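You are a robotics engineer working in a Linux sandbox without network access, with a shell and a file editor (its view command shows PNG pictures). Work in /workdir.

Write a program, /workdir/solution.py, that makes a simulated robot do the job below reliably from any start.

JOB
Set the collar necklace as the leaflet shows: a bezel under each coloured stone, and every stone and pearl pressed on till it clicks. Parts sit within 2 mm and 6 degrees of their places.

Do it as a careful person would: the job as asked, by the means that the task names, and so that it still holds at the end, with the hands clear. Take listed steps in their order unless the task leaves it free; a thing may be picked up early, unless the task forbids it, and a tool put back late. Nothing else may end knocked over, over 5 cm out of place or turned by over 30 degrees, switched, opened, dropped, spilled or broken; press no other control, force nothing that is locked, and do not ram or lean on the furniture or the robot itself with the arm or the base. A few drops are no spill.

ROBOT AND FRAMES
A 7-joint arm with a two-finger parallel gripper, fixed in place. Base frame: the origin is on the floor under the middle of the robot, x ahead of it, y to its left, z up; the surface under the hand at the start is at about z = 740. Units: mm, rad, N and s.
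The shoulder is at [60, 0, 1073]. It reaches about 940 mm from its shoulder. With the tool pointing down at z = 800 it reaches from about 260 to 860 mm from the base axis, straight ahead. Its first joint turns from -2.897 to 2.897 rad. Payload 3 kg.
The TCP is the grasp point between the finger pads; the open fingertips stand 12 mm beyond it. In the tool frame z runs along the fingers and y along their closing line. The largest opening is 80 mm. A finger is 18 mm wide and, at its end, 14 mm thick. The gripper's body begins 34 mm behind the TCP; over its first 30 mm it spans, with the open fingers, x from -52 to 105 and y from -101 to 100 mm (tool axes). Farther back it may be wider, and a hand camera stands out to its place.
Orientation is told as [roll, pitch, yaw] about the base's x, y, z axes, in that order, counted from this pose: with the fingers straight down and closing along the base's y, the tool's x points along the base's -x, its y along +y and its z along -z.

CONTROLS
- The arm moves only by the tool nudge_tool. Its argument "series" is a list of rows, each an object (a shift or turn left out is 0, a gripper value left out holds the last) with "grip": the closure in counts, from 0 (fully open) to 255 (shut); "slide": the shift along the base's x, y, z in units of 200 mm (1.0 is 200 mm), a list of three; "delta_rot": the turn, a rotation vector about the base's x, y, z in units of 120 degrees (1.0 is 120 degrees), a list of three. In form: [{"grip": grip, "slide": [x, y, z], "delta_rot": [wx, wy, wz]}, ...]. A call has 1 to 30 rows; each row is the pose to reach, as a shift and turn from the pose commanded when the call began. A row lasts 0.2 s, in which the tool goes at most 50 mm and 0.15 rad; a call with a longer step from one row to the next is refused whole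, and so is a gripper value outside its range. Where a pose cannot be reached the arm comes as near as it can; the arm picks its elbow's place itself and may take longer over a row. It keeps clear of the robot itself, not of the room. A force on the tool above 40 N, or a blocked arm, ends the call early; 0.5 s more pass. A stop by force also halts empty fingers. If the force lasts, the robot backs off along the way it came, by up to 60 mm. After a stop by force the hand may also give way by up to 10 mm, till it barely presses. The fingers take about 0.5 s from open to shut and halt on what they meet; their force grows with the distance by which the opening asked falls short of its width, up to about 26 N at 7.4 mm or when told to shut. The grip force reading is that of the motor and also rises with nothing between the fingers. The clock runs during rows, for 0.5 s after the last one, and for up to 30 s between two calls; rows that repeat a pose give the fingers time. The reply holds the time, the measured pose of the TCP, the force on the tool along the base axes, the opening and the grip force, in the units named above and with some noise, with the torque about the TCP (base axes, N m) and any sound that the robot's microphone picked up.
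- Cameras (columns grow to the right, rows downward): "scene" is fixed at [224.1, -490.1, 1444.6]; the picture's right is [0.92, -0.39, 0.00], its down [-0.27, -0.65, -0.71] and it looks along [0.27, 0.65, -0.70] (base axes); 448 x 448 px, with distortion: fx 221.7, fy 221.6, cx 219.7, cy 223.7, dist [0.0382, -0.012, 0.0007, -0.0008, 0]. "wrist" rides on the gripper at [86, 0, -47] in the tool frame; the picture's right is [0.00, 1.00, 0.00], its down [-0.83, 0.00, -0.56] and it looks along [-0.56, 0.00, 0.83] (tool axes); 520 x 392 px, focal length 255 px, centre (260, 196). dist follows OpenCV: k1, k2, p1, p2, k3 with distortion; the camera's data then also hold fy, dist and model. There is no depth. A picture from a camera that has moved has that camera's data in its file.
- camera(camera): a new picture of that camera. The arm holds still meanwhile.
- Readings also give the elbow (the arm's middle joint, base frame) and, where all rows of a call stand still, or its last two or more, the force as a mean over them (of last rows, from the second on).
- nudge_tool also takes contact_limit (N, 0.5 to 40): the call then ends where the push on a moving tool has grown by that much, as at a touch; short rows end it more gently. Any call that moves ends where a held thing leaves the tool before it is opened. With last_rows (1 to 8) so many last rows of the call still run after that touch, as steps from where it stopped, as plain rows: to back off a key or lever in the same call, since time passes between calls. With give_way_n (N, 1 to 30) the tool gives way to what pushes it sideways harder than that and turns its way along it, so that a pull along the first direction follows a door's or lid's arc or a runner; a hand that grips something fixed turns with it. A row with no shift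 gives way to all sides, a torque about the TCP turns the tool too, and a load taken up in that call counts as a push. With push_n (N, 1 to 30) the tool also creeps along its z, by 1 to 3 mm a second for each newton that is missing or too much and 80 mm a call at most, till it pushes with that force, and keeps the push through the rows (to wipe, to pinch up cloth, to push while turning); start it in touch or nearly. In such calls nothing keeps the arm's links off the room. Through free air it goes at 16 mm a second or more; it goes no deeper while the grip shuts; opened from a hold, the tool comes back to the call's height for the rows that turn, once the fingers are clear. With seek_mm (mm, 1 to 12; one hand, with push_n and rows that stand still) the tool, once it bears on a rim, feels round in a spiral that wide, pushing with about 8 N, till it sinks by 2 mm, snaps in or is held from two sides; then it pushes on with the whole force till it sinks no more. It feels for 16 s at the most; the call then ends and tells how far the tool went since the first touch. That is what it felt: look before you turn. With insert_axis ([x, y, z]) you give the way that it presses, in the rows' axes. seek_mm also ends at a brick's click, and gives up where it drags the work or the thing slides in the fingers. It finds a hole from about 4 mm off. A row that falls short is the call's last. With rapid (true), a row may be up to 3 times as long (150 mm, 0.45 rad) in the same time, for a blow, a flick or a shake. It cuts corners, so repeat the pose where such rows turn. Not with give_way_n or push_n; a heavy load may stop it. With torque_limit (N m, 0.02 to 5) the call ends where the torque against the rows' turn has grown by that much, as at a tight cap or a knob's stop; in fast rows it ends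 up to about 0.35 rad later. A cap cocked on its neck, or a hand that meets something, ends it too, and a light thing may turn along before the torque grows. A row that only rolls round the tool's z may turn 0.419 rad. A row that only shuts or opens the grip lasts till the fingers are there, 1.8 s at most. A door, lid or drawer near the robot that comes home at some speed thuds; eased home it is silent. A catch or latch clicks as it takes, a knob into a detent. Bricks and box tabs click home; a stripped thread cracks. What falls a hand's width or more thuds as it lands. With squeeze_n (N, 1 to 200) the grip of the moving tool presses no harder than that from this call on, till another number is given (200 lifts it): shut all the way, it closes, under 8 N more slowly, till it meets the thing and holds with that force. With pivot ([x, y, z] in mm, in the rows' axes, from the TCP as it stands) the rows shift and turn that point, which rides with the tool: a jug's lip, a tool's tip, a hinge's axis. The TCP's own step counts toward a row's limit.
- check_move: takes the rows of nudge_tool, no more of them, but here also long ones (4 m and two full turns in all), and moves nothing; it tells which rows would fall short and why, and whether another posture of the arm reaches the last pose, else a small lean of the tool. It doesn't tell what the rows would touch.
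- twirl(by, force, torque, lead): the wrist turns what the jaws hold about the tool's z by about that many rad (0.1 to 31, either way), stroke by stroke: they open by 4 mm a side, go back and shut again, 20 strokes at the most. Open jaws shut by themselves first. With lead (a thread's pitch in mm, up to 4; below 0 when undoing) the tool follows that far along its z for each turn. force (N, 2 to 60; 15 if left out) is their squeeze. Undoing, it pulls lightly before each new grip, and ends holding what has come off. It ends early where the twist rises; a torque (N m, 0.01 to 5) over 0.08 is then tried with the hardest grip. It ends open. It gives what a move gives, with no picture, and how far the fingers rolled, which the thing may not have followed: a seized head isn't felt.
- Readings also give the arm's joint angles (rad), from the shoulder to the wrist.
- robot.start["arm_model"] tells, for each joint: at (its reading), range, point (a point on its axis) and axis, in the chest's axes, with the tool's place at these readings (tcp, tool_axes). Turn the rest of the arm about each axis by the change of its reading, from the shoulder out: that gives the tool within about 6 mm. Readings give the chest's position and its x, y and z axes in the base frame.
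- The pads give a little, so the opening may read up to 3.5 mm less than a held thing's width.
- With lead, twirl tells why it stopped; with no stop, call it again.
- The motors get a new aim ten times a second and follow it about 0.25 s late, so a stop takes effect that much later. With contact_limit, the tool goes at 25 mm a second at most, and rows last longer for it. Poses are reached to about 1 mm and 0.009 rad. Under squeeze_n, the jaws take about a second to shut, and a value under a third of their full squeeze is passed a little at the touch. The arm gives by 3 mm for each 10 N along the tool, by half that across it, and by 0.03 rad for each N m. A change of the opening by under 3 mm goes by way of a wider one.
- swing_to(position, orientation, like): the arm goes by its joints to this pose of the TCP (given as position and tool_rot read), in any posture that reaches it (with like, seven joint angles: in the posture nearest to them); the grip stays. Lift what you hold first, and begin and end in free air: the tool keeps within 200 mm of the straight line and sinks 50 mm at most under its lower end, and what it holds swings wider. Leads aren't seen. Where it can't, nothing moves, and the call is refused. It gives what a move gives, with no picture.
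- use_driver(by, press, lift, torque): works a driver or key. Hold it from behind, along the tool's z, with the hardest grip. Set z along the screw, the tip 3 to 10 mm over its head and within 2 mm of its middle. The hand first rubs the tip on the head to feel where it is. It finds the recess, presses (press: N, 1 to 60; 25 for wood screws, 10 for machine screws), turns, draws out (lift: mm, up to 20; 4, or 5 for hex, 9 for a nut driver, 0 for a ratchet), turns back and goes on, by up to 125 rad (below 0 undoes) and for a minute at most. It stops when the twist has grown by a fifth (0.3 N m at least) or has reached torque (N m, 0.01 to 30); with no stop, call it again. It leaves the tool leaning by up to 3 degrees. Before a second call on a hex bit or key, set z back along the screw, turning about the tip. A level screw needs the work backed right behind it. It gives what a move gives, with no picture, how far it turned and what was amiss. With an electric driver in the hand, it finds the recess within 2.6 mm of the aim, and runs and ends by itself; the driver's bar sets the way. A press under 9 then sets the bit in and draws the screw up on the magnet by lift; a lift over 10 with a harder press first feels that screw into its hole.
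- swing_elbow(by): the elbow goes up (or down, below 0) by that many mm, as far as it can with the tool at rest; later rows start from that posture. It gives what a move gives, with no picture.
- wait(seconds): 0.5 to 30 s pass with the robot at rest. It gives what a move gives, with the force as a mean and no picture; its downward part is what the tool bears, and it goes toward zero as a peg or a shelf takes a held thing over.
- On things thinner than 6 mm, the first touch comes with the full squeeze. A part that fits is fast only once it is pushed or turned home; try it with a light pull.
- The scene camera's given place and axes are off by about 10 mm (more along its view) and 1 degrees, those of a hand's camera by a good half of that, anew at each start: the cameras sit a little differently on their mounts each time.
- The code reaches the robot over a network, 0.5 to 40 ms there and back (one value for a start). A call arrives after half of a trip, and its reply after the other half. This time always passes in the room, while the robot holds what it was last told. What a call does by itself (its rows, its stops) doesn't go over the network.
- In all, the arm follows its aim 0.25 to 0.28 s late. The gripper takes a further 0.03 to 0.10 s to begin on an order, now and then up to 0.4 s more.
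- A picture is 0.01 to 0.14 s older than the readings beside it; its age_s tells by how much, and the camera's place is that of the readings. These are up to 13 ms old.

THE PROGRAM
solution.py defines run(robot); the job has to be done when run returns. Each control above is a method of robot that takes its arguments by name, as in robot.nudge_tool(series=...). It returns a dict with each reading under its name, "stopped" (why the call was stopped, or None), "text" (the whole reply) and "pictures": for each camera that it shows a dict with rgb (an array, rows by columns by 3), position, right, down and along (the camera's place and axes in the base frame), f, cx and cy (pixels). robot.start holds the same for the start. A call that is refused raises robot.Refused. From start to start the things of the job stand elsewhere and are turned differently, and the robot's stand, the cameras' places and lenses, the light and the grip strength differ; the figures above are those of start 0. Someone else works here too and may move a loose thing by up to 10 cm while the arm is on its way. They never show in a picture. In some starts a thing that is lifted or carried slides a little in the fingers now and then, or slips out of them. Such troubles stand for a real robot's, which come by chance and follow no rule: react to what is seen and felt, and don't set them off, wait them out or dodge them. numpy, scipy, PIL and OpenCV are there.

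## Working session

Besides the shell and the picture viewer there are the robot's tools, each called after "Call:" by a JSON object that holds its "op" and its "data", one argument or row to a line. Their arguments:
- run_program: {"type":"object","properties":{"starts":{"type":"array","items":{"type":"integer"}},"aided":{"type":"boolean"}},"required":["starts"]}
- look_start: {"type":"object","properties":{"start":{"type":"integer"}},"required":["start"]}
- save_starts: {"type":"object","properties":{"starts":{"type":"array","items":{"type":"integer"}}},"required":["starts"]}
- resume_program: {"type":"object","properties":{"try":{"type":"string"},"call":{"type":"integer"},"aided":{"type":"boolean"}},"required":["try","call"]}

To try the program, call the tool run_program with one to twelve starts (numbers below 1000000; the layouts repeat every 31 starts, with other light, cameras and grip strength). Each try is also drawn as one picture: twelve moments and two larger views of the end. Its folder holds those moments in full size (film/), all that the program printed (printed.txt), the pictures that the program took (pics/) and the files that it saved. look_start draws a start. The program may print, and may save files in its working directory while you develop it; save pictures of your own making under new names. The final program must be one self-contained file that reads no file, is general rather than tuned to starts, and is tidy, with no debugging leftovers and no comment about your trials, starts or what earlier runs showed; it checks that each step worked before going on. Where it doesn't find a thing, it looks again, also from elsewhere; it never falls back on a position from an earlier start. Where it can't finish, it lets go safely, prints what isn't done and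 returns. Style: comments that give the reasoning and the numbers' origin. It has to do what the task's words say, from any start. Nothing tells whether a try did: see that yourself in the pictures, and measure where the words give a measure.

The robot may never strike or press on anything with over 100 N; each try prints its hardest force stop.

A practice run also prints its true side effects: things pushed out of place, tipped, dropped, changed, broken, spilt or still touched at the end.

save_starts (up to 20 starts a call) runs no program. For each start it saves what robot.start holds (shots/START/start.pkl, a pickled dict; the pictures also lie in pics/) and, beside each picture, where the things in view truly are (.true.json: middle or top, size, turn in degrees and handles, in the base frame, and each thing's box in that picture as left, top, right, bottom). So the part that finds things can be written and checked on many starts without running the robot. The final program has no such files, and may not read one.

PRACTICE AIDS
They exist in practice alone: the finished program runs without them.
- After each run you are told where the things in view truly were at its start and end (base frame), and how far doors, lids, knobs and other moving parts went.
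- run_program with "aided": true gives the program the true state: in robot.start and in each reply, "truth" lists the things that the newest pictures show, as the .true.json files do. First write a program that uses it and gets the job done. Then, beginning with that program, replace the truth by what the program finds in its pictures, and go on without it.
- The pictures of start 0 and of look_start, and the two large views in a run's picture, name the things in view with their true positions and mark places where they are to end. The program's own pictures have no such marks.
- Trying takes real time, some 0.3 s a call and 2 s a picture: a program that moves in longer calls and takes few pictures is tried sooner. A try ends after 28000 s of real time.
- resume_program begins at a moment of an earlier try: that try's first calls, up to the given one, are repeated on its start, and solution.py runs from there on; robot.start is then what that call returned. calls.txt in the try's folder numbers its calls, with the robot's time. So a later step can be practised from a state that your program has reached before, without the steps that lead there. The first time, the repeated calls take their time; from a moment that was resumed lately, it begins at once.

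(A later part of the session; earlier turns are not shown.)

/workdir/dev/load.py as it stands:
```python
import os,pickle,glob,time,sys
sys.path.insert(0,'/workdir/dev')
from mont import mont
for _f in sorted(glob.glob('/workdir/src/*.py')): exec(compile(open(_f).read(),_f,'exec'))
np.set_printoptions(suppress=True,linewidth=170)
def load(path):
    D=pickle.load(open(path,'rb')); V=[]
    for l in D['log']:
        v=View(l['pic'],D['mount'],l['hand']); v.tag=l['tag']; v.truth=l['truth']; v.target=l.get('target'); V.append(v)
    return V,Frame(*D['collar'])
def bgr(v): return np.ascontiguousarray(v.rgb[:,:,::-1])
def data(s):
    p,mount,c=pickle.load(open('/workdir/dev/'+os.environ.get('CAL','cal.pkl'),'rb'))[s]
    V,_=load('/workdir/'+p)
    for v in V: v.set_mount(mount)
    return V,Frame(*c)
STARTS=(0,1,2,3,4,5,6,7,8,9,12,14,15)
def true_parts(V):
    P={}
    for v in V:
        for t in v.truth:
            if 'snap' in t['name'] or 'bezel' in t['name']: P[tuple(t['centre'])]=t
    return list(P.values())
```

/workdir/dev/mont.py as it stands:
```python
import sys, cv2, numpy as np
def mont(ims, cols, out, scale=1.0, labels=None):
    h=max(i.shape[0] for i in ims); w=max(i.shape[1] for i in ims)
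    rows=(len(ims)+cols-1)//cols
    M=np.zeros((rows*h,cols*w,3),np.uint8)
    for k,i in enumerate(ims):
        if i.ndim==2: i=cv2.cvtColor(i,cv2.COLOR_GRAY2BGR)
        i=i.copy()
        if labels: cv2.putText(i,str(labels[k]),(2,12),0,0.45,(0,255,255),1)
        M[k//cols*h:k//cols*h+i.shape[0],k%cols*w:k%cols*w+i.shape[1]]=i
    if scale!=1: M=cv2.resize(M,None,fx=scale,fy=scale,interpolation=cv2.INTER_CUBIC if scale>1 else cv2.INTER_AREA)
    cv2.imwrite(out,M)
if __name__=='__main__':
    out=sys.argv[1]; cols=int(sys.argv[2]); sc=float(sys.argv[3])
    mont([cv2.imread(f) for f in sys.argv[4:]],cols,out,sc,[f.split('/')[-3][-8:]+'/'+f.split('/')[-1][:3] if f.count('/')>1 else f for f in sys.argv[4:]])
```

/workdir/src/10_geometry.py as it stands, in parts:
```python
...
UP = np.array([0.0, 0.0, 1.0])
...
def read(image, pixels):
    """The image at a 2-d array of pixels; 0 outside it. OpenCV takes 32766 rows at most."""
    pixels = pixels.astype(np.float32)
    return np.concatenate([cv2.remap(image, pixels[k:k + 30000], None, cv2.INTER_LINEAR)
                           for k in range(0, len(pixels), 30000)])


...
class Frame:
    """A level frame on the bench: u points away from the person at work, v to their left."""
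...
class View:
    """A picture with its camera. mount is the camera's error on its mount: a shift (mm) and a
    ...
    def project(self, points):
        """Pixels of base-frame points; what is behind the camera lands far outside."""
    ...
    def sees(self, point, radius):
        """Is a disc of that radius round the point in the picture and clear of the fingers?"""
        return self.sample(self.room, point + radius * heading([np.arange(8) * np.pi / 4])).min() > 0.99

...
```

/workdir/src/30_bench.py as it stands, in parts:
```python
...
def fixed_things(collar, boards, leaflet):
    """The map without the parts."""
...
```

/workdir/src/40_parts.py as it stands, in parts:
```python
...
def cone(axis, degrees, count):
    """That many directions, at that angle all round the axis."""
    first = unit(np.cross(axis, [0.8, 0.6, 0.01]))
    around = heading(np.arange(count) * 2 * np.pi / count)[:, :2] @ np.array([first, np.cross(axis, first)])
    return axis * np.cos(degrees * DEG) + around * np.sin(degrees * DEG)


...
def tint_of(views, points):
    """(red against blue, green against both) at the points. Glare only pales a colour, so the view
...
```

```bash
cd /workdir && cat >> dev/load.py <<'E'
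def run_views(d):
    D=pickle.load(open(f'/workdir/runs/{d}/views.pkl','rb')); V={}
    for l in D['views']:
        p=dict(l['pic']); p['rgb']=cv2.imdecode(p['rgb'],1); v=View(p,l['mount'],l['hand']); v.__dict__.update({k:l[k] for k in ('n','truth','by','done','hold','mount')}); v.collar=None if l['collar'] is None else Frame(*l['collar']); V[l['n']]=v
    F=[Frame(*f) for f in D['frames']]; C=[v.collar for v in V.values() if 'survey' in v.by][-1]
    return V,fixed_things(C,F[:-1],F[-1]),D['calls']
def crop(v,c,half=45,k=3): return cv2.resize(cv2.getRectSubPix(bgr(v),(2*half,2*half),tuple(map(float,v.project(np.array(c,float))))),None,fx=k,fy=k,interpolation=cv2.INTER_CUBIC)
E
cat > dev/seg.sh <<'E'
#!/bin/bash
# seg.sh run from to
awk -v a=$2 -v b=$3 '{n=substr($0,2,4)+0} n>=a && n<=b' /workdir/runs/$1/log.txt | sed -e "s/{'contact_limit': \([0-9]*\)}/cl\1/" -e "s/{'push_n'[^}]*}/SEEK/" -e 's/ heard None//' -e 's/| None//' -e 's/stopped in row/row/' -e 's/, /,/g' -e 's/^\[ *\([0-9]*\) *[0-9.]*\]/\1/' | cut -c1-${4:-190}
E
chmod +x dev/seg.sh; grep -n '!!' runs/011_start8/log.txt | head -3; dev/seg.sh 011_start8 0 125 | grep -v '^34  ' | tail -32; grep '!!' runs/011_start12/log.txt | cut -c1-100
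```

```text
61:[  84  148.6] !! gold bezel for stud 5: it is not where it was seen
94:[ 126  248.8] !! gold bezel for stud 5: it is not where it was seen
127:[ 169  350.6] !! gold bezel for stud 5: it is not where it was seen
84 !! gold bezel for stud 5: it is not where it was seen
87   inspect [134.5,306.7,0.0] 260 1 cpu 3.5 [('silver bezel',1.13,1),('silver bezel',0.95,16),('orange stone',0.76,0),('orange stone',0.7,2)]
87 == gold bezel 5
89   inspect [134.5,307.1,3.7] 150 1 cpu 0.9 [('silver bezel',1.47,0)]
92   inspect [-108.7,-318.7,10.1] 150 1 cpu 1.1 [('silver bezel',1.51,3)]
94   inspect [70.6,263.3,7.0] 150 1 cpu 1.2 [('silver bezel',1.0,19)]
96   inspect [-2.8,-173.2,9.9] 150 1 cpu 1.1 [('silver bezel',1.49,3)]
98   inspect [40.7,-435.2,3.5] 150 1 cpu 0.8 [('silver bezel',1.45,4)]
100   collar 0.64 [-2.  0.] 0.0
100   collar 0.62 [ 2. -3.] 0.0
104   collar 0.44 [1.2 0.4] 0.0
104   collar 0.41 [ 0.4 -0.2] 0.0
106 leaflet [154.0,-115.5,0.0] 0.17
124 board [-17.0,-263.8,0.0] 0.12
124 board [-39.5,275.2,0.0] 0.13
124 survey 16 cpu 55
124      gold bezel [134.9,306.7,3.8] tilt 1 sc 0.76 TRUE bezel d=[0.8,-0.3,0.6] tilt=0 z=[740.0,747.0]
124      orange stone [87.5,424.3,8.5] tilt 0 sc 0.84 TRUE snap stone d=[0.5,0.3,0.9] tilt=0 z=[740.0,757.0]
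124      orange stone [47.5,377.0,14.5] tilt 0 sc 0.71 TRUE snap stone d=[0.4,-0.3,0.9] tilt=0 z=[746.0,763.0]
124      pearl [-29.3,335.4,12.7] tilt 1 sc 0.88 TRUE snap stone d=[-62.9,-1.5,2.7] tilt=0 z=[746.0,763.0]
124      pearl [-72.6,217.5,12.5] tilt 0 sc 0.83 TRUE snap pearl d=[0.1,-0.4,0.9] tilt=0 z=[746.0,759.0]
124      pearl [-162.1,-189.0,6.5] tilt 0 sc 0.82 TRUE snap pearl d=[-0.6,-0.7,0.9] tilt=0 z=[740.0,753.0]
124      pearl [-153.4,430.8,6.7] tilt 1 sc 0.77 TRUE snap pearl d=[-0.5,-0.6,0.7] tilt=0 z=[740.0,753.0]
124      purple stone [-159.9,-239.9,8.9] tilt 2 sc 0.71 TRUE snap stone d=[0.1,0.2,0.5] tilt=0 z=[740.0,757.0]
124      purple stone [-172.6,276.3,8.7] tilt 1 sc 0.59 TRUE snap stone d=[0.2,-0.0,0.7] tilt=0 z=[740.0,757.0]
124      red stone [-83.4,-433.4,9.5] tilt 2 sc 0.62 TRUE large snap stone d=[0.1,-0.6,-0.1] tilt=0 z=[740.0,758.0]
124      silver bezel [-108.5,-319.1,10.0] tilt 2 sc 0.90 TRUE bezel d=[-0.6,0.2,0.4] tilt=0 z=[746.0,753.0]
124      silver bezel [-2.3,-173.7,9.7] tilt 1 sc 0.80 TRUE bezel d=[-0.3,-0.5,0.6] tilt=0 z=[746.0,753.0]
124      silver bezel [40.8,-435.0,4.0] tilt 2 sc 0.60 TRUE bezel d=[-0.1,-0.3,0.4] tilt=0 z=[740.0,747.0]
124      silver bezel [71.5,263.1,8.1] tilt 21 sc 0.48 TRUE bezel d=[0.0,-0.5,0.3] tilt=18 z=[739.0,757.0]
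124      teal stone [8.6,-243.1,14.7] tilt 1 sc 0.69 TRUE snap stone d=[-0.4,-0.1,0.7] tilt=0 z=[746.0,763.0]
124      teal stone [-92.3,334.4,14.9] tilt 2 sc 0.65 TRUE snap stone d=[0.1,-0.4,0.5] tilt=0 z=[746.0,763.0]
[  95  162.2] !! silver bezel for stud 0: it is no longer there
[ 102  173.0] !! silver bezel for stud 0: there is no room for the fingers
[ 164  256.8] !! silver bezel for stud 6: there is no room for the fingers
[ 411  597.1] !! orange stone for stud 1: the part slipped out of the fingers
[ 551  834.4] !! pearl for stud 9: the arm doesn't get there
[ 572  864.2] !! pearl for stud 10: it is not where it was seen
[ 577  877.9] !! pearl for stud 10: it is not where it was seen
[ 582  890.4] !! pearl for stud 10: it is not where it was seen
[ 607  923.8] !! Not done: silver bezel on stud 6.
[ 607  923.8] !! Not done: purple stone on stud 6.
[ 607  923.8] !! 16 of 18 parts are set.
```

```bash
cd /workdir && grep -h calibrated runs/011*/log.txt | cut -c15-; python3 - <<'E'
exec(open('dev/load.py').read())
V,G,calls=run_views('011_start8'); c=np.array([775,422,744.]); ims=[];lab=[]
for n,v in V.items():
    if n<130 and v.sees(c,14):
        t=tint_of([v],c+np.vstack([r*cone(UP,90,12) for r in (6.5,9)])); ims.append(crop(v,c,35,3)); lab.append(f"{n} {t.round(2)}")
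V,G,calls=run_views('011_start3')
for n,v in V.items():
  if 40<n<125 and 'inspect' in v.by:
    for t in v.truth:
        c=np.array(t['centre'])
        if t['name']=='bezel' and v.sees(c,14) and c[2]<760 and np.linalg.norm(v.eye-c)<190:
            ti=tint_of([v],c+np.vstack([r*cone(UP,90,12) for r in (6.5,9)])); ims.append(crop(v,c,35,3)); lab.append(f"s3 {n} {ti.round(2)}")
mont(ims,7,'view/a.png',1,lab)
E
dev/seg.sh 011_start12 85 175 | grep -vE 'call|collar|is_set|pressed|in hand'
```

```text
calibrated [-1.2  0.3 12.9] [405.99 427.49 740.29] 45.66
calibrated [ 3.7  6.7 -7.7] [539.48 115.05 739.72] -0.02
calibrated [-0.   4.6 -7.9] [441.95 462.35 739.69] 45.09
calibrated [-1.4 -0.5 -0.7] [477.3  497.7  739.67] 44.93
calibrated [-1.3 -3.  -8.8] [477.13 498.23 740.53] 45.22
calibrated [ 0.7  3.7 -9.1] [441.79 462.39 739.88] 44.97
calibrated [4.3 5.3 4.9] [739.6   64.31 739.56] 0.09
calibrated [-1.5  3.4  0.2] [589.26 114.82 739.44] 0.08
calibrated [-0.4  0.3 -1.7] [512.83 463.19 739.63] 45.17
calibrated [ 0.3  0.4 10.8] [371.26 533.69 740.37] 45.42
calibrated [1.1 0.7 8.8] [639.55 115.17 739.62] 0.16
calibrated [6.  5.  1.5] [406.64 427.05 740.3 ] 45.03
91 == silver bezel 0
93   inspect [86.6,-195.3,3.9] 150 1 cpu 1.2 [('silver bezel',1.25,2),('pearl',0.9,2)]
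93   grasp ('[86.1,-195.1,14.5] yaw 0 lean 5',8.0)
95 !! silver bezel for stud 0: it is no longer there
98   inspect [87.0,-195.1,0.0] 260 1 cpu 1.6 [('silver bezel',0.97,3),('silver bezel',0.73,2),('pearl',0.9,2)]
98 == silver bezel 0
100   inspect [102.4,-131.0,4.1] 150 1 cpu 1.9 [('silver bezel',1.18,6),('pearl',0.29,89)]
100   grasp None
102   grasp None
102 !! silver bezel for stud 0: there is no room for the fingers
103 == silver bezel 0
105   inspect [32.1,-322.2,10.0] 150 1 cpu 1.0 [('silver bezel',1.35,0),('red stone',0.53,1)]
105   grasp ('[32.7,-322.4,20.0] yaw 0 lean 0',8.0)
107   study silver bezel [32.6,-322.3,9.7] tilt 1 sc 1.14 TRUE bezel d=[-0.2,0.3,0.6] tilt=0 z=[746.0,753.0] 2
107   grasp ('[32.4,-322.3,20.3] yaw 0 lean 1',8.0)
113   holds 26.6 off [-0.5,-0.0,10.1] axis [-0.0,-0.01,-1.0] true=True
123 == silver bezel 2
125   inspect [40.0,-406.1,3.8] 150 1 cpu 0.9 [('silver bezel',0.95,1)]
125   grasp ('[40.2,-405.6,14.3] yaw 0 lean 1',8.0)
127   study silver bezel [40.5,-405.8,4.0] tilt 2 sc 0.94 TRUE bezel d=[0.1,0.1,0.4] tilt=0 z=[740.0,747.0] 2
127   grasp ('[40.4,-405.8,14.5] yaw 0 lean 1',8.0)
131   holds 26.1 off [2.4,0.0,10.0] axis [0.0,0.03,-1.0] true=True
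141 == silver bezel 4
143   inspect [100.8,303.6,3.7] 150 1 cpu 1.2 [('silver bezel',1.09,3),('pearl',0.71,2)]
143   grasp ('[100.7,303.8,14.7] yaw -15 lean 3',8.0)
145   study silver bezel [101.5,303.8,4.1] tilt 3 sc 0.92 TRUE bezel d=[-0.3,0.5,0.2] tilt=0 z=[740.0,747.0] 2
145   grasp ('[101.1,303.8,14.6] yaw 0 lean 2',8.0)
150   holds 26.9 off [-1.1,-0.0,11.6] axis [-0.0,-0.02,-1.0] true=True
160 == silver bezel 6
162   inspect [103.2,-130.2,4.8] 150 1 cpu 1.8 [('silver bezel',1.18,6),('pearl',0.18,89)]
162   grasp None
164   grasp None
164 !! silver bezel for stud 6: there is no room for the fingers
165 == silver bezel 6
167   inspect [103.2,-130.2,4.8] 150 1 cpu 1.0 [('silver bezel',1.18,6)]
167   grasp None
169   grasp ('[32.6,-185.2,21.3] yaw 0 lean 2',8.0)
171   study pearl [33.4,-185.2,12.8] tilt 2 sc 0.93 TRUE snap pearl d=[-0.2,-0.2,0.5] tilt=0 z=[746.0,759.0] 2
171   grasp ('[33.0,-185.2,21.3] yaw 0 lean 2',8.0)
175   holds 13.6 off [-0.1,-0.0,8.7] axis [0.01,-0.01,-1.0] true=True
175   set down [28.5,-189.6,21.3] yaw 0 lean -0
```

View /workdir/view/a.png

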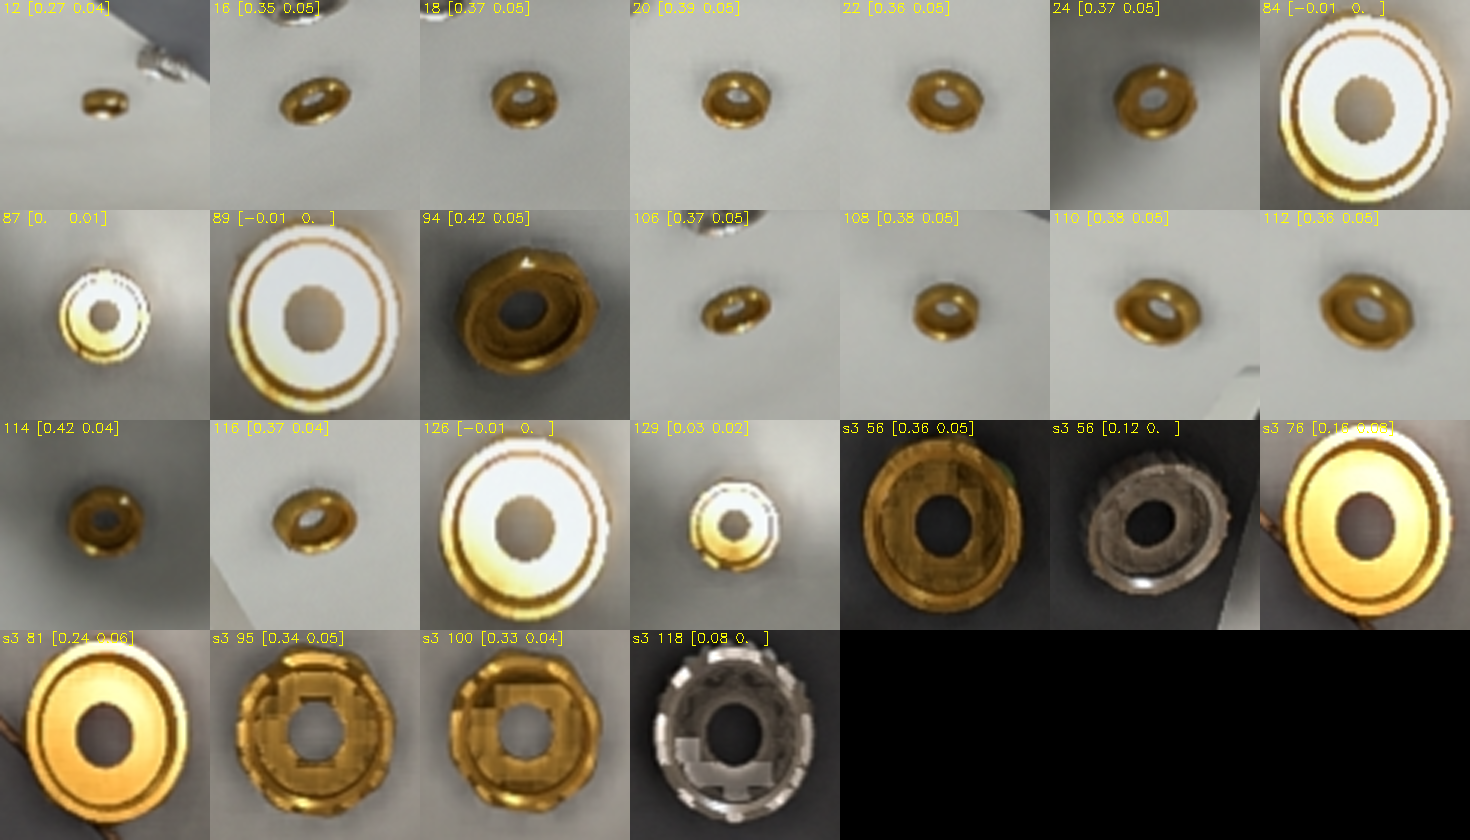

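```bash
cd /workdir; ls; wc -l src/*.py dev/*; cat dev/build.sh; ls runs | tail -30
```

```text
dev
pics
runs
shots
solution.py
src
start0
view
   150 src/10_geometry.py
   137 src/20_collar.py
   164 src/30_bench.py
   294 src/40_parts.py
   134 src/50_arm.py
    53 src/55_routes.py
   151 src/60_grips.py
   198 src/70_workplace.py
   255 src/80_job.py
     1 dev/X0.npy
    47 dev/base.py
    13 dev/boards.py
     4 dev/build.sh
     3 dev/cal.pkl
    29 dev/cal1.py
     3 dev/cal2.pkl
    44 dev/cal2.py
    24 dev/cal3.py
    54 dev/collect.py
     9 dev/err.py
    34 dev/fit1.py
    12 dev/fit2.py
     7 dev/frames.pkl
    30 dev/load.py
    15 dev/mont.py
    25 dev/plan.py
    19 dev/plan2.py
    16 dev/recal.py
    34 dev/recal2.py
     3 dev/seg.sh
    15 dev/stud.py
     5 dev/sub.py
    24 dev/surv.py
     7 dev/t_coarse.py
    88 dev/trace.py
    22 dev/tune.py
     1 dev/x0.npy
  2124 total
#!/bin/bash
cd /workdir
if [ "$1" = final ]; then cat src/*.py > solution.py; else cat src/*.py dev/trace.py $2 > solution.py; fi
python3 -m py_compile solution.py && rm -rf __pycache__ && wc -l solution.py
007_start1
008_start3
008_start6
009_start0
009_start1
009_start12
009_start14
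009_start15
009_start2
009_start4
009_start5
009_start6
009_start7
009_start8
009_start9
010_start0
010_start12
010_start7
011_start0
011_start1
011_start12
011_start14
011_start15
011_start2
011_start3
011_start4
011_start5
011_start6
011_start8
011_start9
```

```bash
cd /workdir; cat src/10_*.py src/20_*.py src/30_*.py
```

```text
from functools import cached_property

import cv2
import numpy as np
from scipy import ndimage
from scipy.optimize import least_squares
from scipy.spatial.transform import Rotation

UP = np.array([0.0, 0.0, 1.0])
DEG = np.pi / 180


# ---------------------------------------------------------------------------------------------
# Geometry
# ---------------------------------------------------------------------------------------------

def wrap(angle):
    return (angle + np.pi) % (2 * np.pi) - np.pi


def unit(vectors):
    return vectors / np.maximum(np.linalg.norm(vectors, axis=-1, keepdims=True), 1e-9)


def heading(angle):
    """The level unit vector(s) at this angle from the base's x."""
    angle = np.asarray(angle, float)
    return np.stack([np.cos(angle), np.sin(angle), np.zeros_like(angle)], -1)


def grid(*axes):
    """Every combination of the axes' values, one to a row."""
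    return np.stack(np.meshgrid(*axes, indexing="ij"), -1).reshape(-1, len(axes))


def read(image, pixels):
    """The image at a 2-d array of pixels; 0 outside it. OpenCV takes 32766 rows at most."""
    pixels = pixels.astype(np.float32)
    return np.concatenate([cv2.remap(image, pixels[k:k + 30000], None, cv2.INTER_LINEAR)
                           for k in range(0, len(pixels), 30000)])


def tool_axes(yaw, lean):
    """The tool's x, y, z as columns. The hand camera looks toward yaw; a lean above 0 swings
    the fingertips that way too, about the closing line."""
    yaw, lean = np.broadcast_arrays(np.asarray(yaw, float), np.asarray(lean, float))
    y = heading(yaw + np.pi / 2)
    z = heading(yaw) * np.sin(lean)[..., None] - UP * np.cos(lean)[..., None]
    return np.stack([np.cross(y, z), y, z], -1)


class Frame:
    """A level frame on the bench: u points away from the person at work, v to their left."""

    def __init__(self, x, y, z, yaw):
        self.origin, self.yaw = np.array([x, y, z], float), float(yaw)
        self.axes = np.column_stack([heading(yaw), heading(yaw + np.pi / 2), UP])

    def to_base(self, local):
        return self.origin + np.asarray(local, float) @ self.axes.T

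    def to_local(self, points):
        return (np.asarray(points, float) - self.origin) @ self.axes


# Corners of a finger in the tool's axes, y counted outward from its pad. It is 18 by 14 mm at its
# end, 12 mm beyond the TCP, and thickens toward the gripper's body, 34 mm behind the TCP.
TIP = 12.0
FINGER = np.array([(x * wide, y * thick, z) for wide, thick, z in ((9, 14, TIP), (9, 16, -6), (11, 28, -34))
                   for x in (-1, 1) for y in (0, 1)], float)


def both_fingers(points, opening):
    return [(points + [0, opening / 2, 0]) * [1, side, 1] for side in (-1, 1)]


class View:
    """A picture with its camera. mount is the camera's error on its mount: a shift (mm) and a
    rotation vector, both in the camera's own axes. hand is (TCP, tool axes, opening)."""

    def __init__(self, picture, mount=np.zeros(6), hand=None):
        self.hand = hand
        self.rgb = np.ascontiguousarray(picture["rgb"])
        left, _, right = np.linalg.svd(np.column_stack([picture[k] for k in ("right", "down", "along")]))
        self.given = np.array(picture["position"], float), left @ right
        self.focal = np.array([picture["f"], picture.get("fy", picture["f"])])
        self.centre = np.array([picture["cx"], picture["cy"]])
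        self.radial = picture.get("dist", [0.0, 0.0])[:2]
        self.set_mount(mount)

    def set_mount(self, mount):
        position, axes = self.given
        self.eye = position + axes @ mount[:3]
        self.axes = axes @ Rotation.from_rotvec(mount[3:6]).as_matrix()

    def project(self, points):
        """Pixels of base-frame points; what is behind the camera lands far outside."""
        seen = (points - self.eye) @ self.axes
        flat = np.clip(seen[..., :2] / np.maximum(seen[..., 2:], 1e-3), -2, 2)
        if self.radial[0]:
            r2 = (flat ** 2).sum(-1, keepdims=True)
            flat = flat * (1 + self.radial[0] * r2 + self.radial[1] * r2 ** 2)
        return flat * self.focal + self.centre

    def scale(self, point):
        """Pixels to a mm at that point."""
        return self.focal[0] / max((point - self.eye) @ self.axes[:, 2], 1.0)

    def shows(self, pixels, border=0):
        rows, columns = self.rgb.shape[:2]
        x, y = pixels[..., 0], pixels[..., 1]
        return (x >= border) & (x <= columns - 1 - border) & (y >= border) & (y <= rows - 1 - border)

    def unhidden(self, margin=4):
        """1 where the picture shows the room, 0 on the fingers and that many pixels round them."""
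        mask = np.ones(self.rgb.shape[:2], np.float32)
        if self.hand:
            position, axes, opening = self.hand
            for finger in both_fingers(FINGER, opening):
                cv2.fillConvexPoly(mask, cv2.convexHull(self.project(position + finger @ axes.T).astype(np.int32)), 0)
        return cv2.erode(mask, np.ones((2 * margin + 1,) * 2, np.uint8))

    def sample(self, image, points):
        """The image at a 2-d array of base-frame points; 0 outside the picture."""
        return read(image, self.project(points))

    def sees(self, point, radius):
        """Is a disc of that radius round the point in the picture and clear of the fingers?"""
        return self.sample(self.room, point + radius * heading([np.arange(8) * np.pi / 4])).min() > 0.99

    @cached_property
    def room(self):
        return self.unhidden(2)

    @cached_property
    def edges(self):
        """The direction of each pixel's colour edge as (cos, sin) of twice its angle. Its length is near 1
        on the crest of any sharp edge, in shadow or in light, and small on grain and on soft shadows."""
        rgb = cv2.GaussianBlur(self.rgb.astype(np.float32), (0, 0), 0.7)
        gx, gy = (cv2.Scharr(rgb, -1, dx, 1 - dx, scale=1 / 32) for dx in (1, 0))
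        doubled = np.dstack([(gx * gx - gy * gy).mean(2), 2 * (gx * gy).mean(2)])
        strength = np.sqrt(np.linalg.norm(doubled, axis=2)) + 1e-6
        crest = cv2.dilate(strength, np.ones((5, 5), np.uint8))
        faint = 0.02 * (cv2.blur(rgb.mean(2), (7, 7)) + 30)
        edges = doubled / (strength * (crest + faint))[..., None]
        return (edges - 0.7 * cv2.GaussianBlur(edges, (0, 0), 2.0)) * (1.6 * self.room)[..., None]

    def log_grey(self):
        """In logarithms a shadow only adds a constant; the offset keeps the grain in the dark small."""
        return np.log(self.rgb.astype(np.float32).mean(2) + 12)


# ---------------------------------------------------------------------------------------------
# The collar
# ---------------------------------------------------------------------------------------------

# Measured in overhead pictures. The collar's frame has its origin in the middle of the neck ring,
# at the height of the bench top. Angles count from the collar's front (-u) toward +v.
BENCH_Z = 740.0
BLOCK_BOX = (-143, 70, -130, 130)
BLOCK_TOP, PLATE_TOP, STUD_MIDDLE, STUD_TOP = 24.0, 26.0, 28.8, 34.5
RING_RADIUS = 64
PLATE_EDGE = [(0, 133), (20, 133), (40, 133), (60, 132), (70, 130), (75, 124), (80, 114), (85, 98), (90, 66)]
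STUD_PLACES = [(111.7, 21.5 * k) for k in range(-3, 4)] + [(79.8, a) for a in (-53.7, -17.0, 17.0, 53.7)]


def on_collar(radius, degrees, height=0.0):
    return np.array([-radius * np.cos(degrees * DEG), radius * np.sin(degrees * DEG), height])


STUDS = np.array([on_collar(radius, degrees, STUD_MIDDLE) for radius, degrees in STUD_PLACES])


def collar_template(yaw, cell, half):
    """The dark crescent on its pale block from above (rows along x, columns along y), and its mask."""
    def draw(image, local, value):
        corners = Frame(0, 0, 0, yaw).to_base(local)[:, 1::-1] / cell + half
        cv2.fillPoly(image, [np.round(corners * 16).astype(np.int32)], value, shift=4)

    mask = np.zeros((2 * half + 1,) * 2, np.float32)
    u0, u1, v0, v1 = BLOCK_BOX
    draw(mask, [(u0, v0, 0), (u1, v0, 0), (u1, v1, 0), (u0, v1, 0)], 1.0)
    image = np.ones_like(mask)
    outline = [on_collar(r, -a) for a, r in PLATE_EDGE[::-1]] + [on_collar(r, a) for a, r in PLATE_EDGE]
    draw(image, outline + [on_collar(RING_RADIUS, a) for a in range(90, -91, -15)], 0.0)
    return cv2.GaussianBlur(image, (0, 0), 0.7), mask


def match_collar(view):
    """The likeliest place of the collar in one picture, within the arm's reach: (correlation, Frame)."""
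    cell, half = 8.0, 25
    xs, ys = np.arange(-300, 1100, cell), np.arange(-1050, 1050, cell)
    plane = grid(xs, ys, [BENCH_Z + PLATE_TOP]).reshape(len(xs), len(ys), 3)
    grey = cv2.GaussianBlur(view.log_grey(), (0, 0), 0.8)
    shown = np.floor(view.sample(view.unhidden(15), plane) + 0.01)
    top = view.sample(grey - grey.mean(), plane) * shown
    reach = np.hypot(plane[..., 0], plane[..., 1])
    best = 0.0, None
    for yaw in np.arange(-120, 121, 7.5) * DEG:
        pattern, mask = collar_template(yaw, cell, half)

        def total(image, kernel):
            return cv2.filter2D(image, -1, kernel * mask, borderType=cv2.BORDER_CONSTANT)

        # Correlation over the shown cells alone, so that a collar cut by the picture's edge counts.
        n = np.maximum(total(shown, 1), 1)
        a, b = total(top, 1) / n, total(shown, pattern) / n
        spread = (total(top * top, 1) / n - a * a + 0.01) * (total(shown, pattern ** 2) / n - b * b + 0.01)
        score = (total(top, pattern) / n - a * b) / np.sqrt(np.maximum(spread, 1e-6)) * np.sqrt(n / mask.sum())
        # The collar's front is toward the robot's side of the bench.
        facing = plane[..., :2] @ heading(yaw)[:2] > 0.3 * reach
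        score[~facing | (reach < 300) | (reach > 950)] = 0
        i, j = np.unravel_index(score.argmax(), score.shape)
        if score[i, j] > best[0]:
            best = float(score[i, j]), Frame(xs[i], ys[j], BENCH_Z, yaw)
    return best


def goldness(view):
    """High on yellow metal, about 0 on the blue plate and in its white glare."""
    rgb = cv2.GaussianBlur(view.rgb.astype(np.float32), (0, 0), 0.7)
    return (rgb[..., :2].mean(2) - rgb[..., 2]) / (rgb.mean(2) + 25)


def match_studs(view, guess):
    """Slides the stud pattern round a rough guess: (how gold the middling stud is, Frame).
    The height is searched too, since it stands in for the camera's unknown error along its view."""
    cell, half = 2.0, 110
    steps = np.arange(-half, half + 1) * cell
    ring = np.zeros((11, 11), np.uint8)
    cv2.circle(ring, (5, 5), 4, 1)
    gold, best = goldness(view), (0.0, guess)
    for lift in range(-21, 22, 7):
        plane = grid(steps, steps, [STUD_MIDDLE + lift]).reshape(len(steps), len(steps), 3)
        top = cv2.GaussianBlur(view.sample(gold, guess.to_base(plane)), (0, 0), 0.8)
        # A stud is golder than everything 8 mm from it, which the rim and the ring are not.
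        spots = cv2.dilate(top - cv2.dilate(top, ring), np.ones((2, 2), np.uint8))
        for turn in np.arange(-12, 13, 1.5) * DEG:
            cells = np.round(Frame(0, 0, 0, turn).to_base(STUDS)[:, :2] / cell).astype(int) + half
            stack = np.array([spots[i - 25:i + 26, j - 25:j + 26] for i, j in cells])
            score = np.clip(stack, 0, 0.3).mean(0)
            i, j = np.unravel_index(score.argmax(), score.shape)
            if score[i, j] > best[0]:
                origin = guess.to_base([(i - 25.5) * cell, (j - 25.5) * cell, lift])
                best = float(score[i, j]), Frame(*origin, guess.yaw + turn)
    return best


def find_studs(view, collar, slack, among=range(len(STUDS))):
    """{stud: pixel of its middle} for the bare studs seen within slack mm of where they should be."""
    gold, found = goldness(view), {}
    for stud in among:
        point = collar.to_base(STUDS[stud])
        pixel, scale = view.project(point), view.scale(point)
        half = int((7 + slack) * scale) + 2
        if not view.shows(pixel, half + 1):
            continue
        x, y = np.round(pixel).astype(int)
        patch = gold[y - half:y + half + 1, x - half:x + half + 1]
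        plate, metal = np.percentile(patch, 25), np.sort(patch, axis=None)[-int(15 * scale ** 2) - 1]
        if metal - plate < 0.25:
            continue
        fine = cv2.resize(patch, None, fx=4, fy=4, interpolation=cv2.INTER_CUBIC)
        blobs = ndimage.binary_fill_holes(fine > plate + 0.45 * (metal - plate)).astype(np.uint8)
        _, _, stats, middles = cv2.connectedComponentsWithStats(blobs)
        for (left, top, width, height, area), middle in zip(stats[1:], middles[1:]):
            whole = min(left, top) > 0 and max(left + width, top + height) < len(fine)
            # A stud's outline (a 9.5 mm flange and its post) covers about 80 square mm.
            if whole and 50 < area / (4 * scale) ** 2 < 125:
                found[stud] = np.array([x, y]) - half + (middle + 0.5) / 4 - 0.5
    return found


def adjust(sightings, collar, mount, bench_z=BENCH_Z, z_doubt=15.0):
    """The camera's mount and the collar's frame that best explain all [(view, studs found)]:
    (mount, collar, median error in pixels)."""
    def errors(x):
        frame, rows = Frame(*x[6:]), []
        for view, found in sightings:
            view.set_mount(x[:6])
            rows += [view.project(frame.to_base(STUDS[stud])) - pixel for stud, pixel in found.items()]
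        # The stated tolerances keep the first, still ambiguous, views in bounds.
        return np.concatenate(rows + [x[:3] / 25, x[3:6] / 0.04, [(x[8] - bench_z) / z_doubt]])

    fit = least_squares(errors, np.r_[mount, collar.origin, collar.yaw], loss="soft_l1", f_scale=0.4,
                        x_scale=[1, 1, 1, 0.005, 0.005, 0.005, 1, 1, 1, 0.01])
    return fit.x[:6], Frame(*fit.x[6:]), float(np.median(np.abs(errors(fit.x)[:-7])))


# ---------------------------------------------------------------------------------------------
# The bead boards, the leaflet, and what the hand must keep clear of
# ---------------------------------------------------------------------------------------------

BOARD_HALF, BOARD_TOP = 105.0, 6.0
# The leaflet is an A3 sheet leaning back on a stand; its frame is at the middle of its lower edge.
SHEET_HALF, SHEET_LENGTH, SHEET_LEAN, STAND_DEPTH = 210.0, 306.0, 30 * DEG, 195.0
# On the sheet, as (to the left, up): the middles of its eight drawn collars, and its ruled lines.
DRAWN_COLLARS = [(150, 180), (50, 180), (-50, 180), (-148, 180), (150, 47), (50, 47), (-50, 60), (-150, 52)]
RULED_UP, RULED_ACROSS = (-201, -100.7, 0, 100.7, 201), (10, 141.5)
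# The bench's front edge, and how far the hand may go to either side: a wall and a basket stand beyond.
FRONT_EDGE, WORK_HALF_WIDTH = -196, 630


def contrast(views, collar, places, dark, pale, limit=0.5):
    """How much darker the points `dark` are than their partners in `pale`, for a thing standing at
    each of the places (u, v, turn) in the collar's frame. A pair counts up to limit; hidden, as 0."""
    u, v = heading(collar.yaw + places[:, 2:]), heading(collar.yaw + places[:, 2:] + np.pi / 2)
    origins = collar.to_base(places * [1, 1, 0])[:, None]
    points = [(origins + u * p[:, :1] + v * p[:, 1:2] + UP * p[:, 2:]).astype(np.float32) for p in (dark, pale)]
    total = 0
    for view in views:
        image = np.dstack([cv2.GaussianBlur(view.log_grey(), (0, 0), 0.8), view.unhidden()])
        a, b = (view.sample(image, p) for p in points)
        total = total + (np.clip(b[..., 0] - a[..., 0], -limit, limit) * (a[..., 1] * b[..., 1] > 0.99)).mean(1)
    return total / len(views)


def best_place(score, middle, rounds):
    """A grid search over (u, v, turn); each round is (half range, step) in mm and in degrees."""
    for half, step, half_turn, step_turn in rounds:
        shifts = np.arange(-half, half + 0.01, step)
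        places = middle + grid(shifts, shifts, np.arange(-half_turn, half_turn + 0.01, step_turn) * DEG)
        scores = score(places, step)
        middle = places[scores.argmax()]
    return middle, float(scores.max())


def find_leaflet(views, collar):
    """(Frame, contrast) of the leaflet behind the collar: roughly by its dark drawings, then by its lines."""
    def on_sheet(points):
        w, s = np.reshape(points, (-1, 2)).T
        return np.column_stack([s * np.sin(SHEET_LEAN), w, s * np.cos(SHEET_LEAN)])

    def scorer(dark, pale, limit=0.5):
        return lambda places, _: contrast(views, collar, places, on_sheet(dark), on_sheet(pale), limit)

    drawn = np.array(DRAWN_COLLARS)[:, None]
    place, score = best_place(scorer(drawn + [(-30, 5), (-12, -7), (12, -7), (30, 5)],
                                     drawn + [(-10, 24), (-25, -28), (25, -28), (10, 24)]),
                              np.array([220.0, 0, 0]), [(200, 12.5, 35, 5), (15, 3, 6, 1)])
    upright, level = grid(RULED_UP, [20, 100, 155, 228]), grid([-175, -125, -75, -25, 25, 75, 125, 175], RULED_ACROSS)
    place, _ = best_place(scorer(np.vstack([upright, upright, level, level]),
                                 np.vstack([upright - [4, 0], upright + [4, 0], level - [0, 4], level + [0, 4]]), 0.06),
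                          place, [(18, 1.5, 6, 0.5)])
    return Frame(*collar.to_base(place * [1, 1, 0]), collar.yaw + place[2]), score


def find_board(views, collar, side):
    """(Frame, contrast) of the dark square to that side (1 left, -1 right) of the setting block."""
    def square_outline(half):
        along = np.linspace(-90, 90, 6)
        return np.array([(*p, BOARD_TOP) for t in along for s in (-half, half) for p in ((s, t), (t, s))])

    def score(places, step):
        # The dark felt ends 1 mm short of the board's edge. Across so few mm a soft shadow changes little.
        gap = max(step, 0.6)
        return contrast(views, collar, places, square_outline(BOARD_HALF - 1 - gap),
                        square_outline(BOARD_HALF - 1 + gap), 0.3)

    place, found = best_place(score, np.array([-30.0, 310.0 * side, 0]), [(90, 4, 12, 2), (4, 1, 2, 0.5), (1, 0.25, 0.5, 0.25)])
    return Frame(*collar.to_base(place * [1, 1, 0]), collar.yaw + place[2]), found


def spread(xs, ys, zs):
    return grid(np.linspace(*xs), np.linspace(*ys), zs)


# The hand's underside in the tool's axes, too dense for a pearl to pass between: the gripper's body,
# the camera on its stalk, and both again higher up with the wrist, for the leaflet that stands tall.
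HAND_BODY = np.vstack([spread((-52, 52, 7), (-101, 101, 15), [-34]), spread((70, 105, 3), (-45, 45, 7), [-34]),
                       spread((-52, 105, 5), (-101, 101, 7), [-100]), spread((-70, 70, 4), (-70, 70, 4), [-200])])


class HeightMap:
    """The height of whatever stands on the bench, in cells of 1 mm in the collar's frame."""
    LOW = np.array([-350, -750])

    def __init__(self, collar):
        self.collar = collar
        self.heights = np.zeros((900, 1500), np.float32)
        self.widened = {}

    def cells(self, points):
        cells = np.round(self.collar.to_local(points)[..., :2] - self.LOW).astype(int)
        return np.clip(cells, 0, np.array(self.heights.shape) - 1)

    def add(self, points, top):
        """Raises the convex hull of the points (base frame) to that height over the bench."""
        cells = self.cells(points)
        low, high = cells.min(0), cells.max(0) + 1
        window = self.heights[low[0]:high[0], low[1]:high[1]]
        hull = cv2.convexHull((cells - low)[:, ::-1].astype(np.int32))
        np.maximum(window, cv2.fillConvexPoly(np.zeros_like(window), hull, float(top)), out=window)
        self.widened = {}

    def add_box(self, frame, u0, u1, v0, v1, top):
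        self.add(frame.to_base(grid([u0, u1], [v0, v1], [0])), top)

    def add_disc(self, middle, radius, top):
        self.add(middle + radius * heading(np.arange(0, 360, 22.5) * DEG), top)

    def with_parts(self, parts):
        other = HeightMap(self.collar)
        other.heights = self.heights.copy()
        for part in parts:
            other.add(part.rims(), part.centre[2] + part.shape.extent(part.axis[2]) - self.collar.origin[2])
        return other

    def under(self, points, margin=0):
        """The z (base frame) of what lies under the points, with everything taken that many mm wider
        on all sides (or narrower, below 0)."""
        if margin not in self.widened:
            disc = cv2.getStructuringElement(cv2.MORPH_ELLIPSE, (2 * abs(margin) + 1,) * 2)
            self.widened[margin] = (cv2.dilate if margin > 0 else cv2.erode)(self.heights, disc)
        cells = self.cells(points)
        return self.widened[margin][cells[..., 0], cells[..., 1]] + self.collar.origin[2]

    def clearance(self, positions, axes, points, margin):
        """The least height of these tool points over the map, for each pose."""
        placed = positions[..., None, :] + points @ np.swapaxes(axes, -1, -2)
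        return (placed[..., 2] - self.under(placed, margin)).min(-1)

    def in_sight(self, eyes, target):
        """For each eye: does nothing stand between it and the target?"""
        rays = target + unit(eyes - target)[..., None, :] * np.arange(12, 150, 4)[:, None]
        return (rays[..., 2] > self.under(rays)).all(-1)


def fixed_things(collar, boards, leaflet):
    """The map without the parts."""
    things = HeightMap(collar)
    for board in boards:
        things.add_box(board, -BOARD_HALF, BOARD_HALF, -BOARD_HALF, BOARD_HALF, BOARD_TOP)
    things.add_box(collar, -145, 74, -135, 135, BLOCK_TOP)
    outline = [on_collar(r, -a) for a, r in PLATE_EDGE[::-1]] + [on_collar(r, a) for a, r in PLATE_EDGE]
    things.add(collar.to_base(outline), PLATE_TOP)
    for angle in range(0, 360, 3):
        things.add_disc(collar.to_base(on_collar(RING_RADIUS, angle)), 2.5, PLATE_TOP + 2)
    # The block's wooden stops, beside the collar and behind it.
    for box in ((-50, -23, 124, 136), (-50, -23, -136, -124), (59, 72, -46, 46)):
        things.add_box(collar, *box, 32)
    for stud in collar.to_base(STUDS):
        things.add_disc(stud, 4.8, PLATE_TOP + 2)
        things.add_disc(stud, 2.6, STUD_TOP)
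    # The leaflet as a ramp, taken 4 mm too large for the error of its fit.
    for up in np.arange(0, SHEET_LENGTH, 6):
        things.add_box(leaflet, up * np.sin(SHEET_LEAN) - 4, STAND_DEPTH, -SHEET_HALF - 4, SHEET_HALF + 4,
                       (up + 6) * np.cos(SHEET_LEAN))
    for side in (-1, 1):
        things.add_box(collar, -350, 550, side * WORK_HALF_WIDTH, side * 750, 600)
    return things
```

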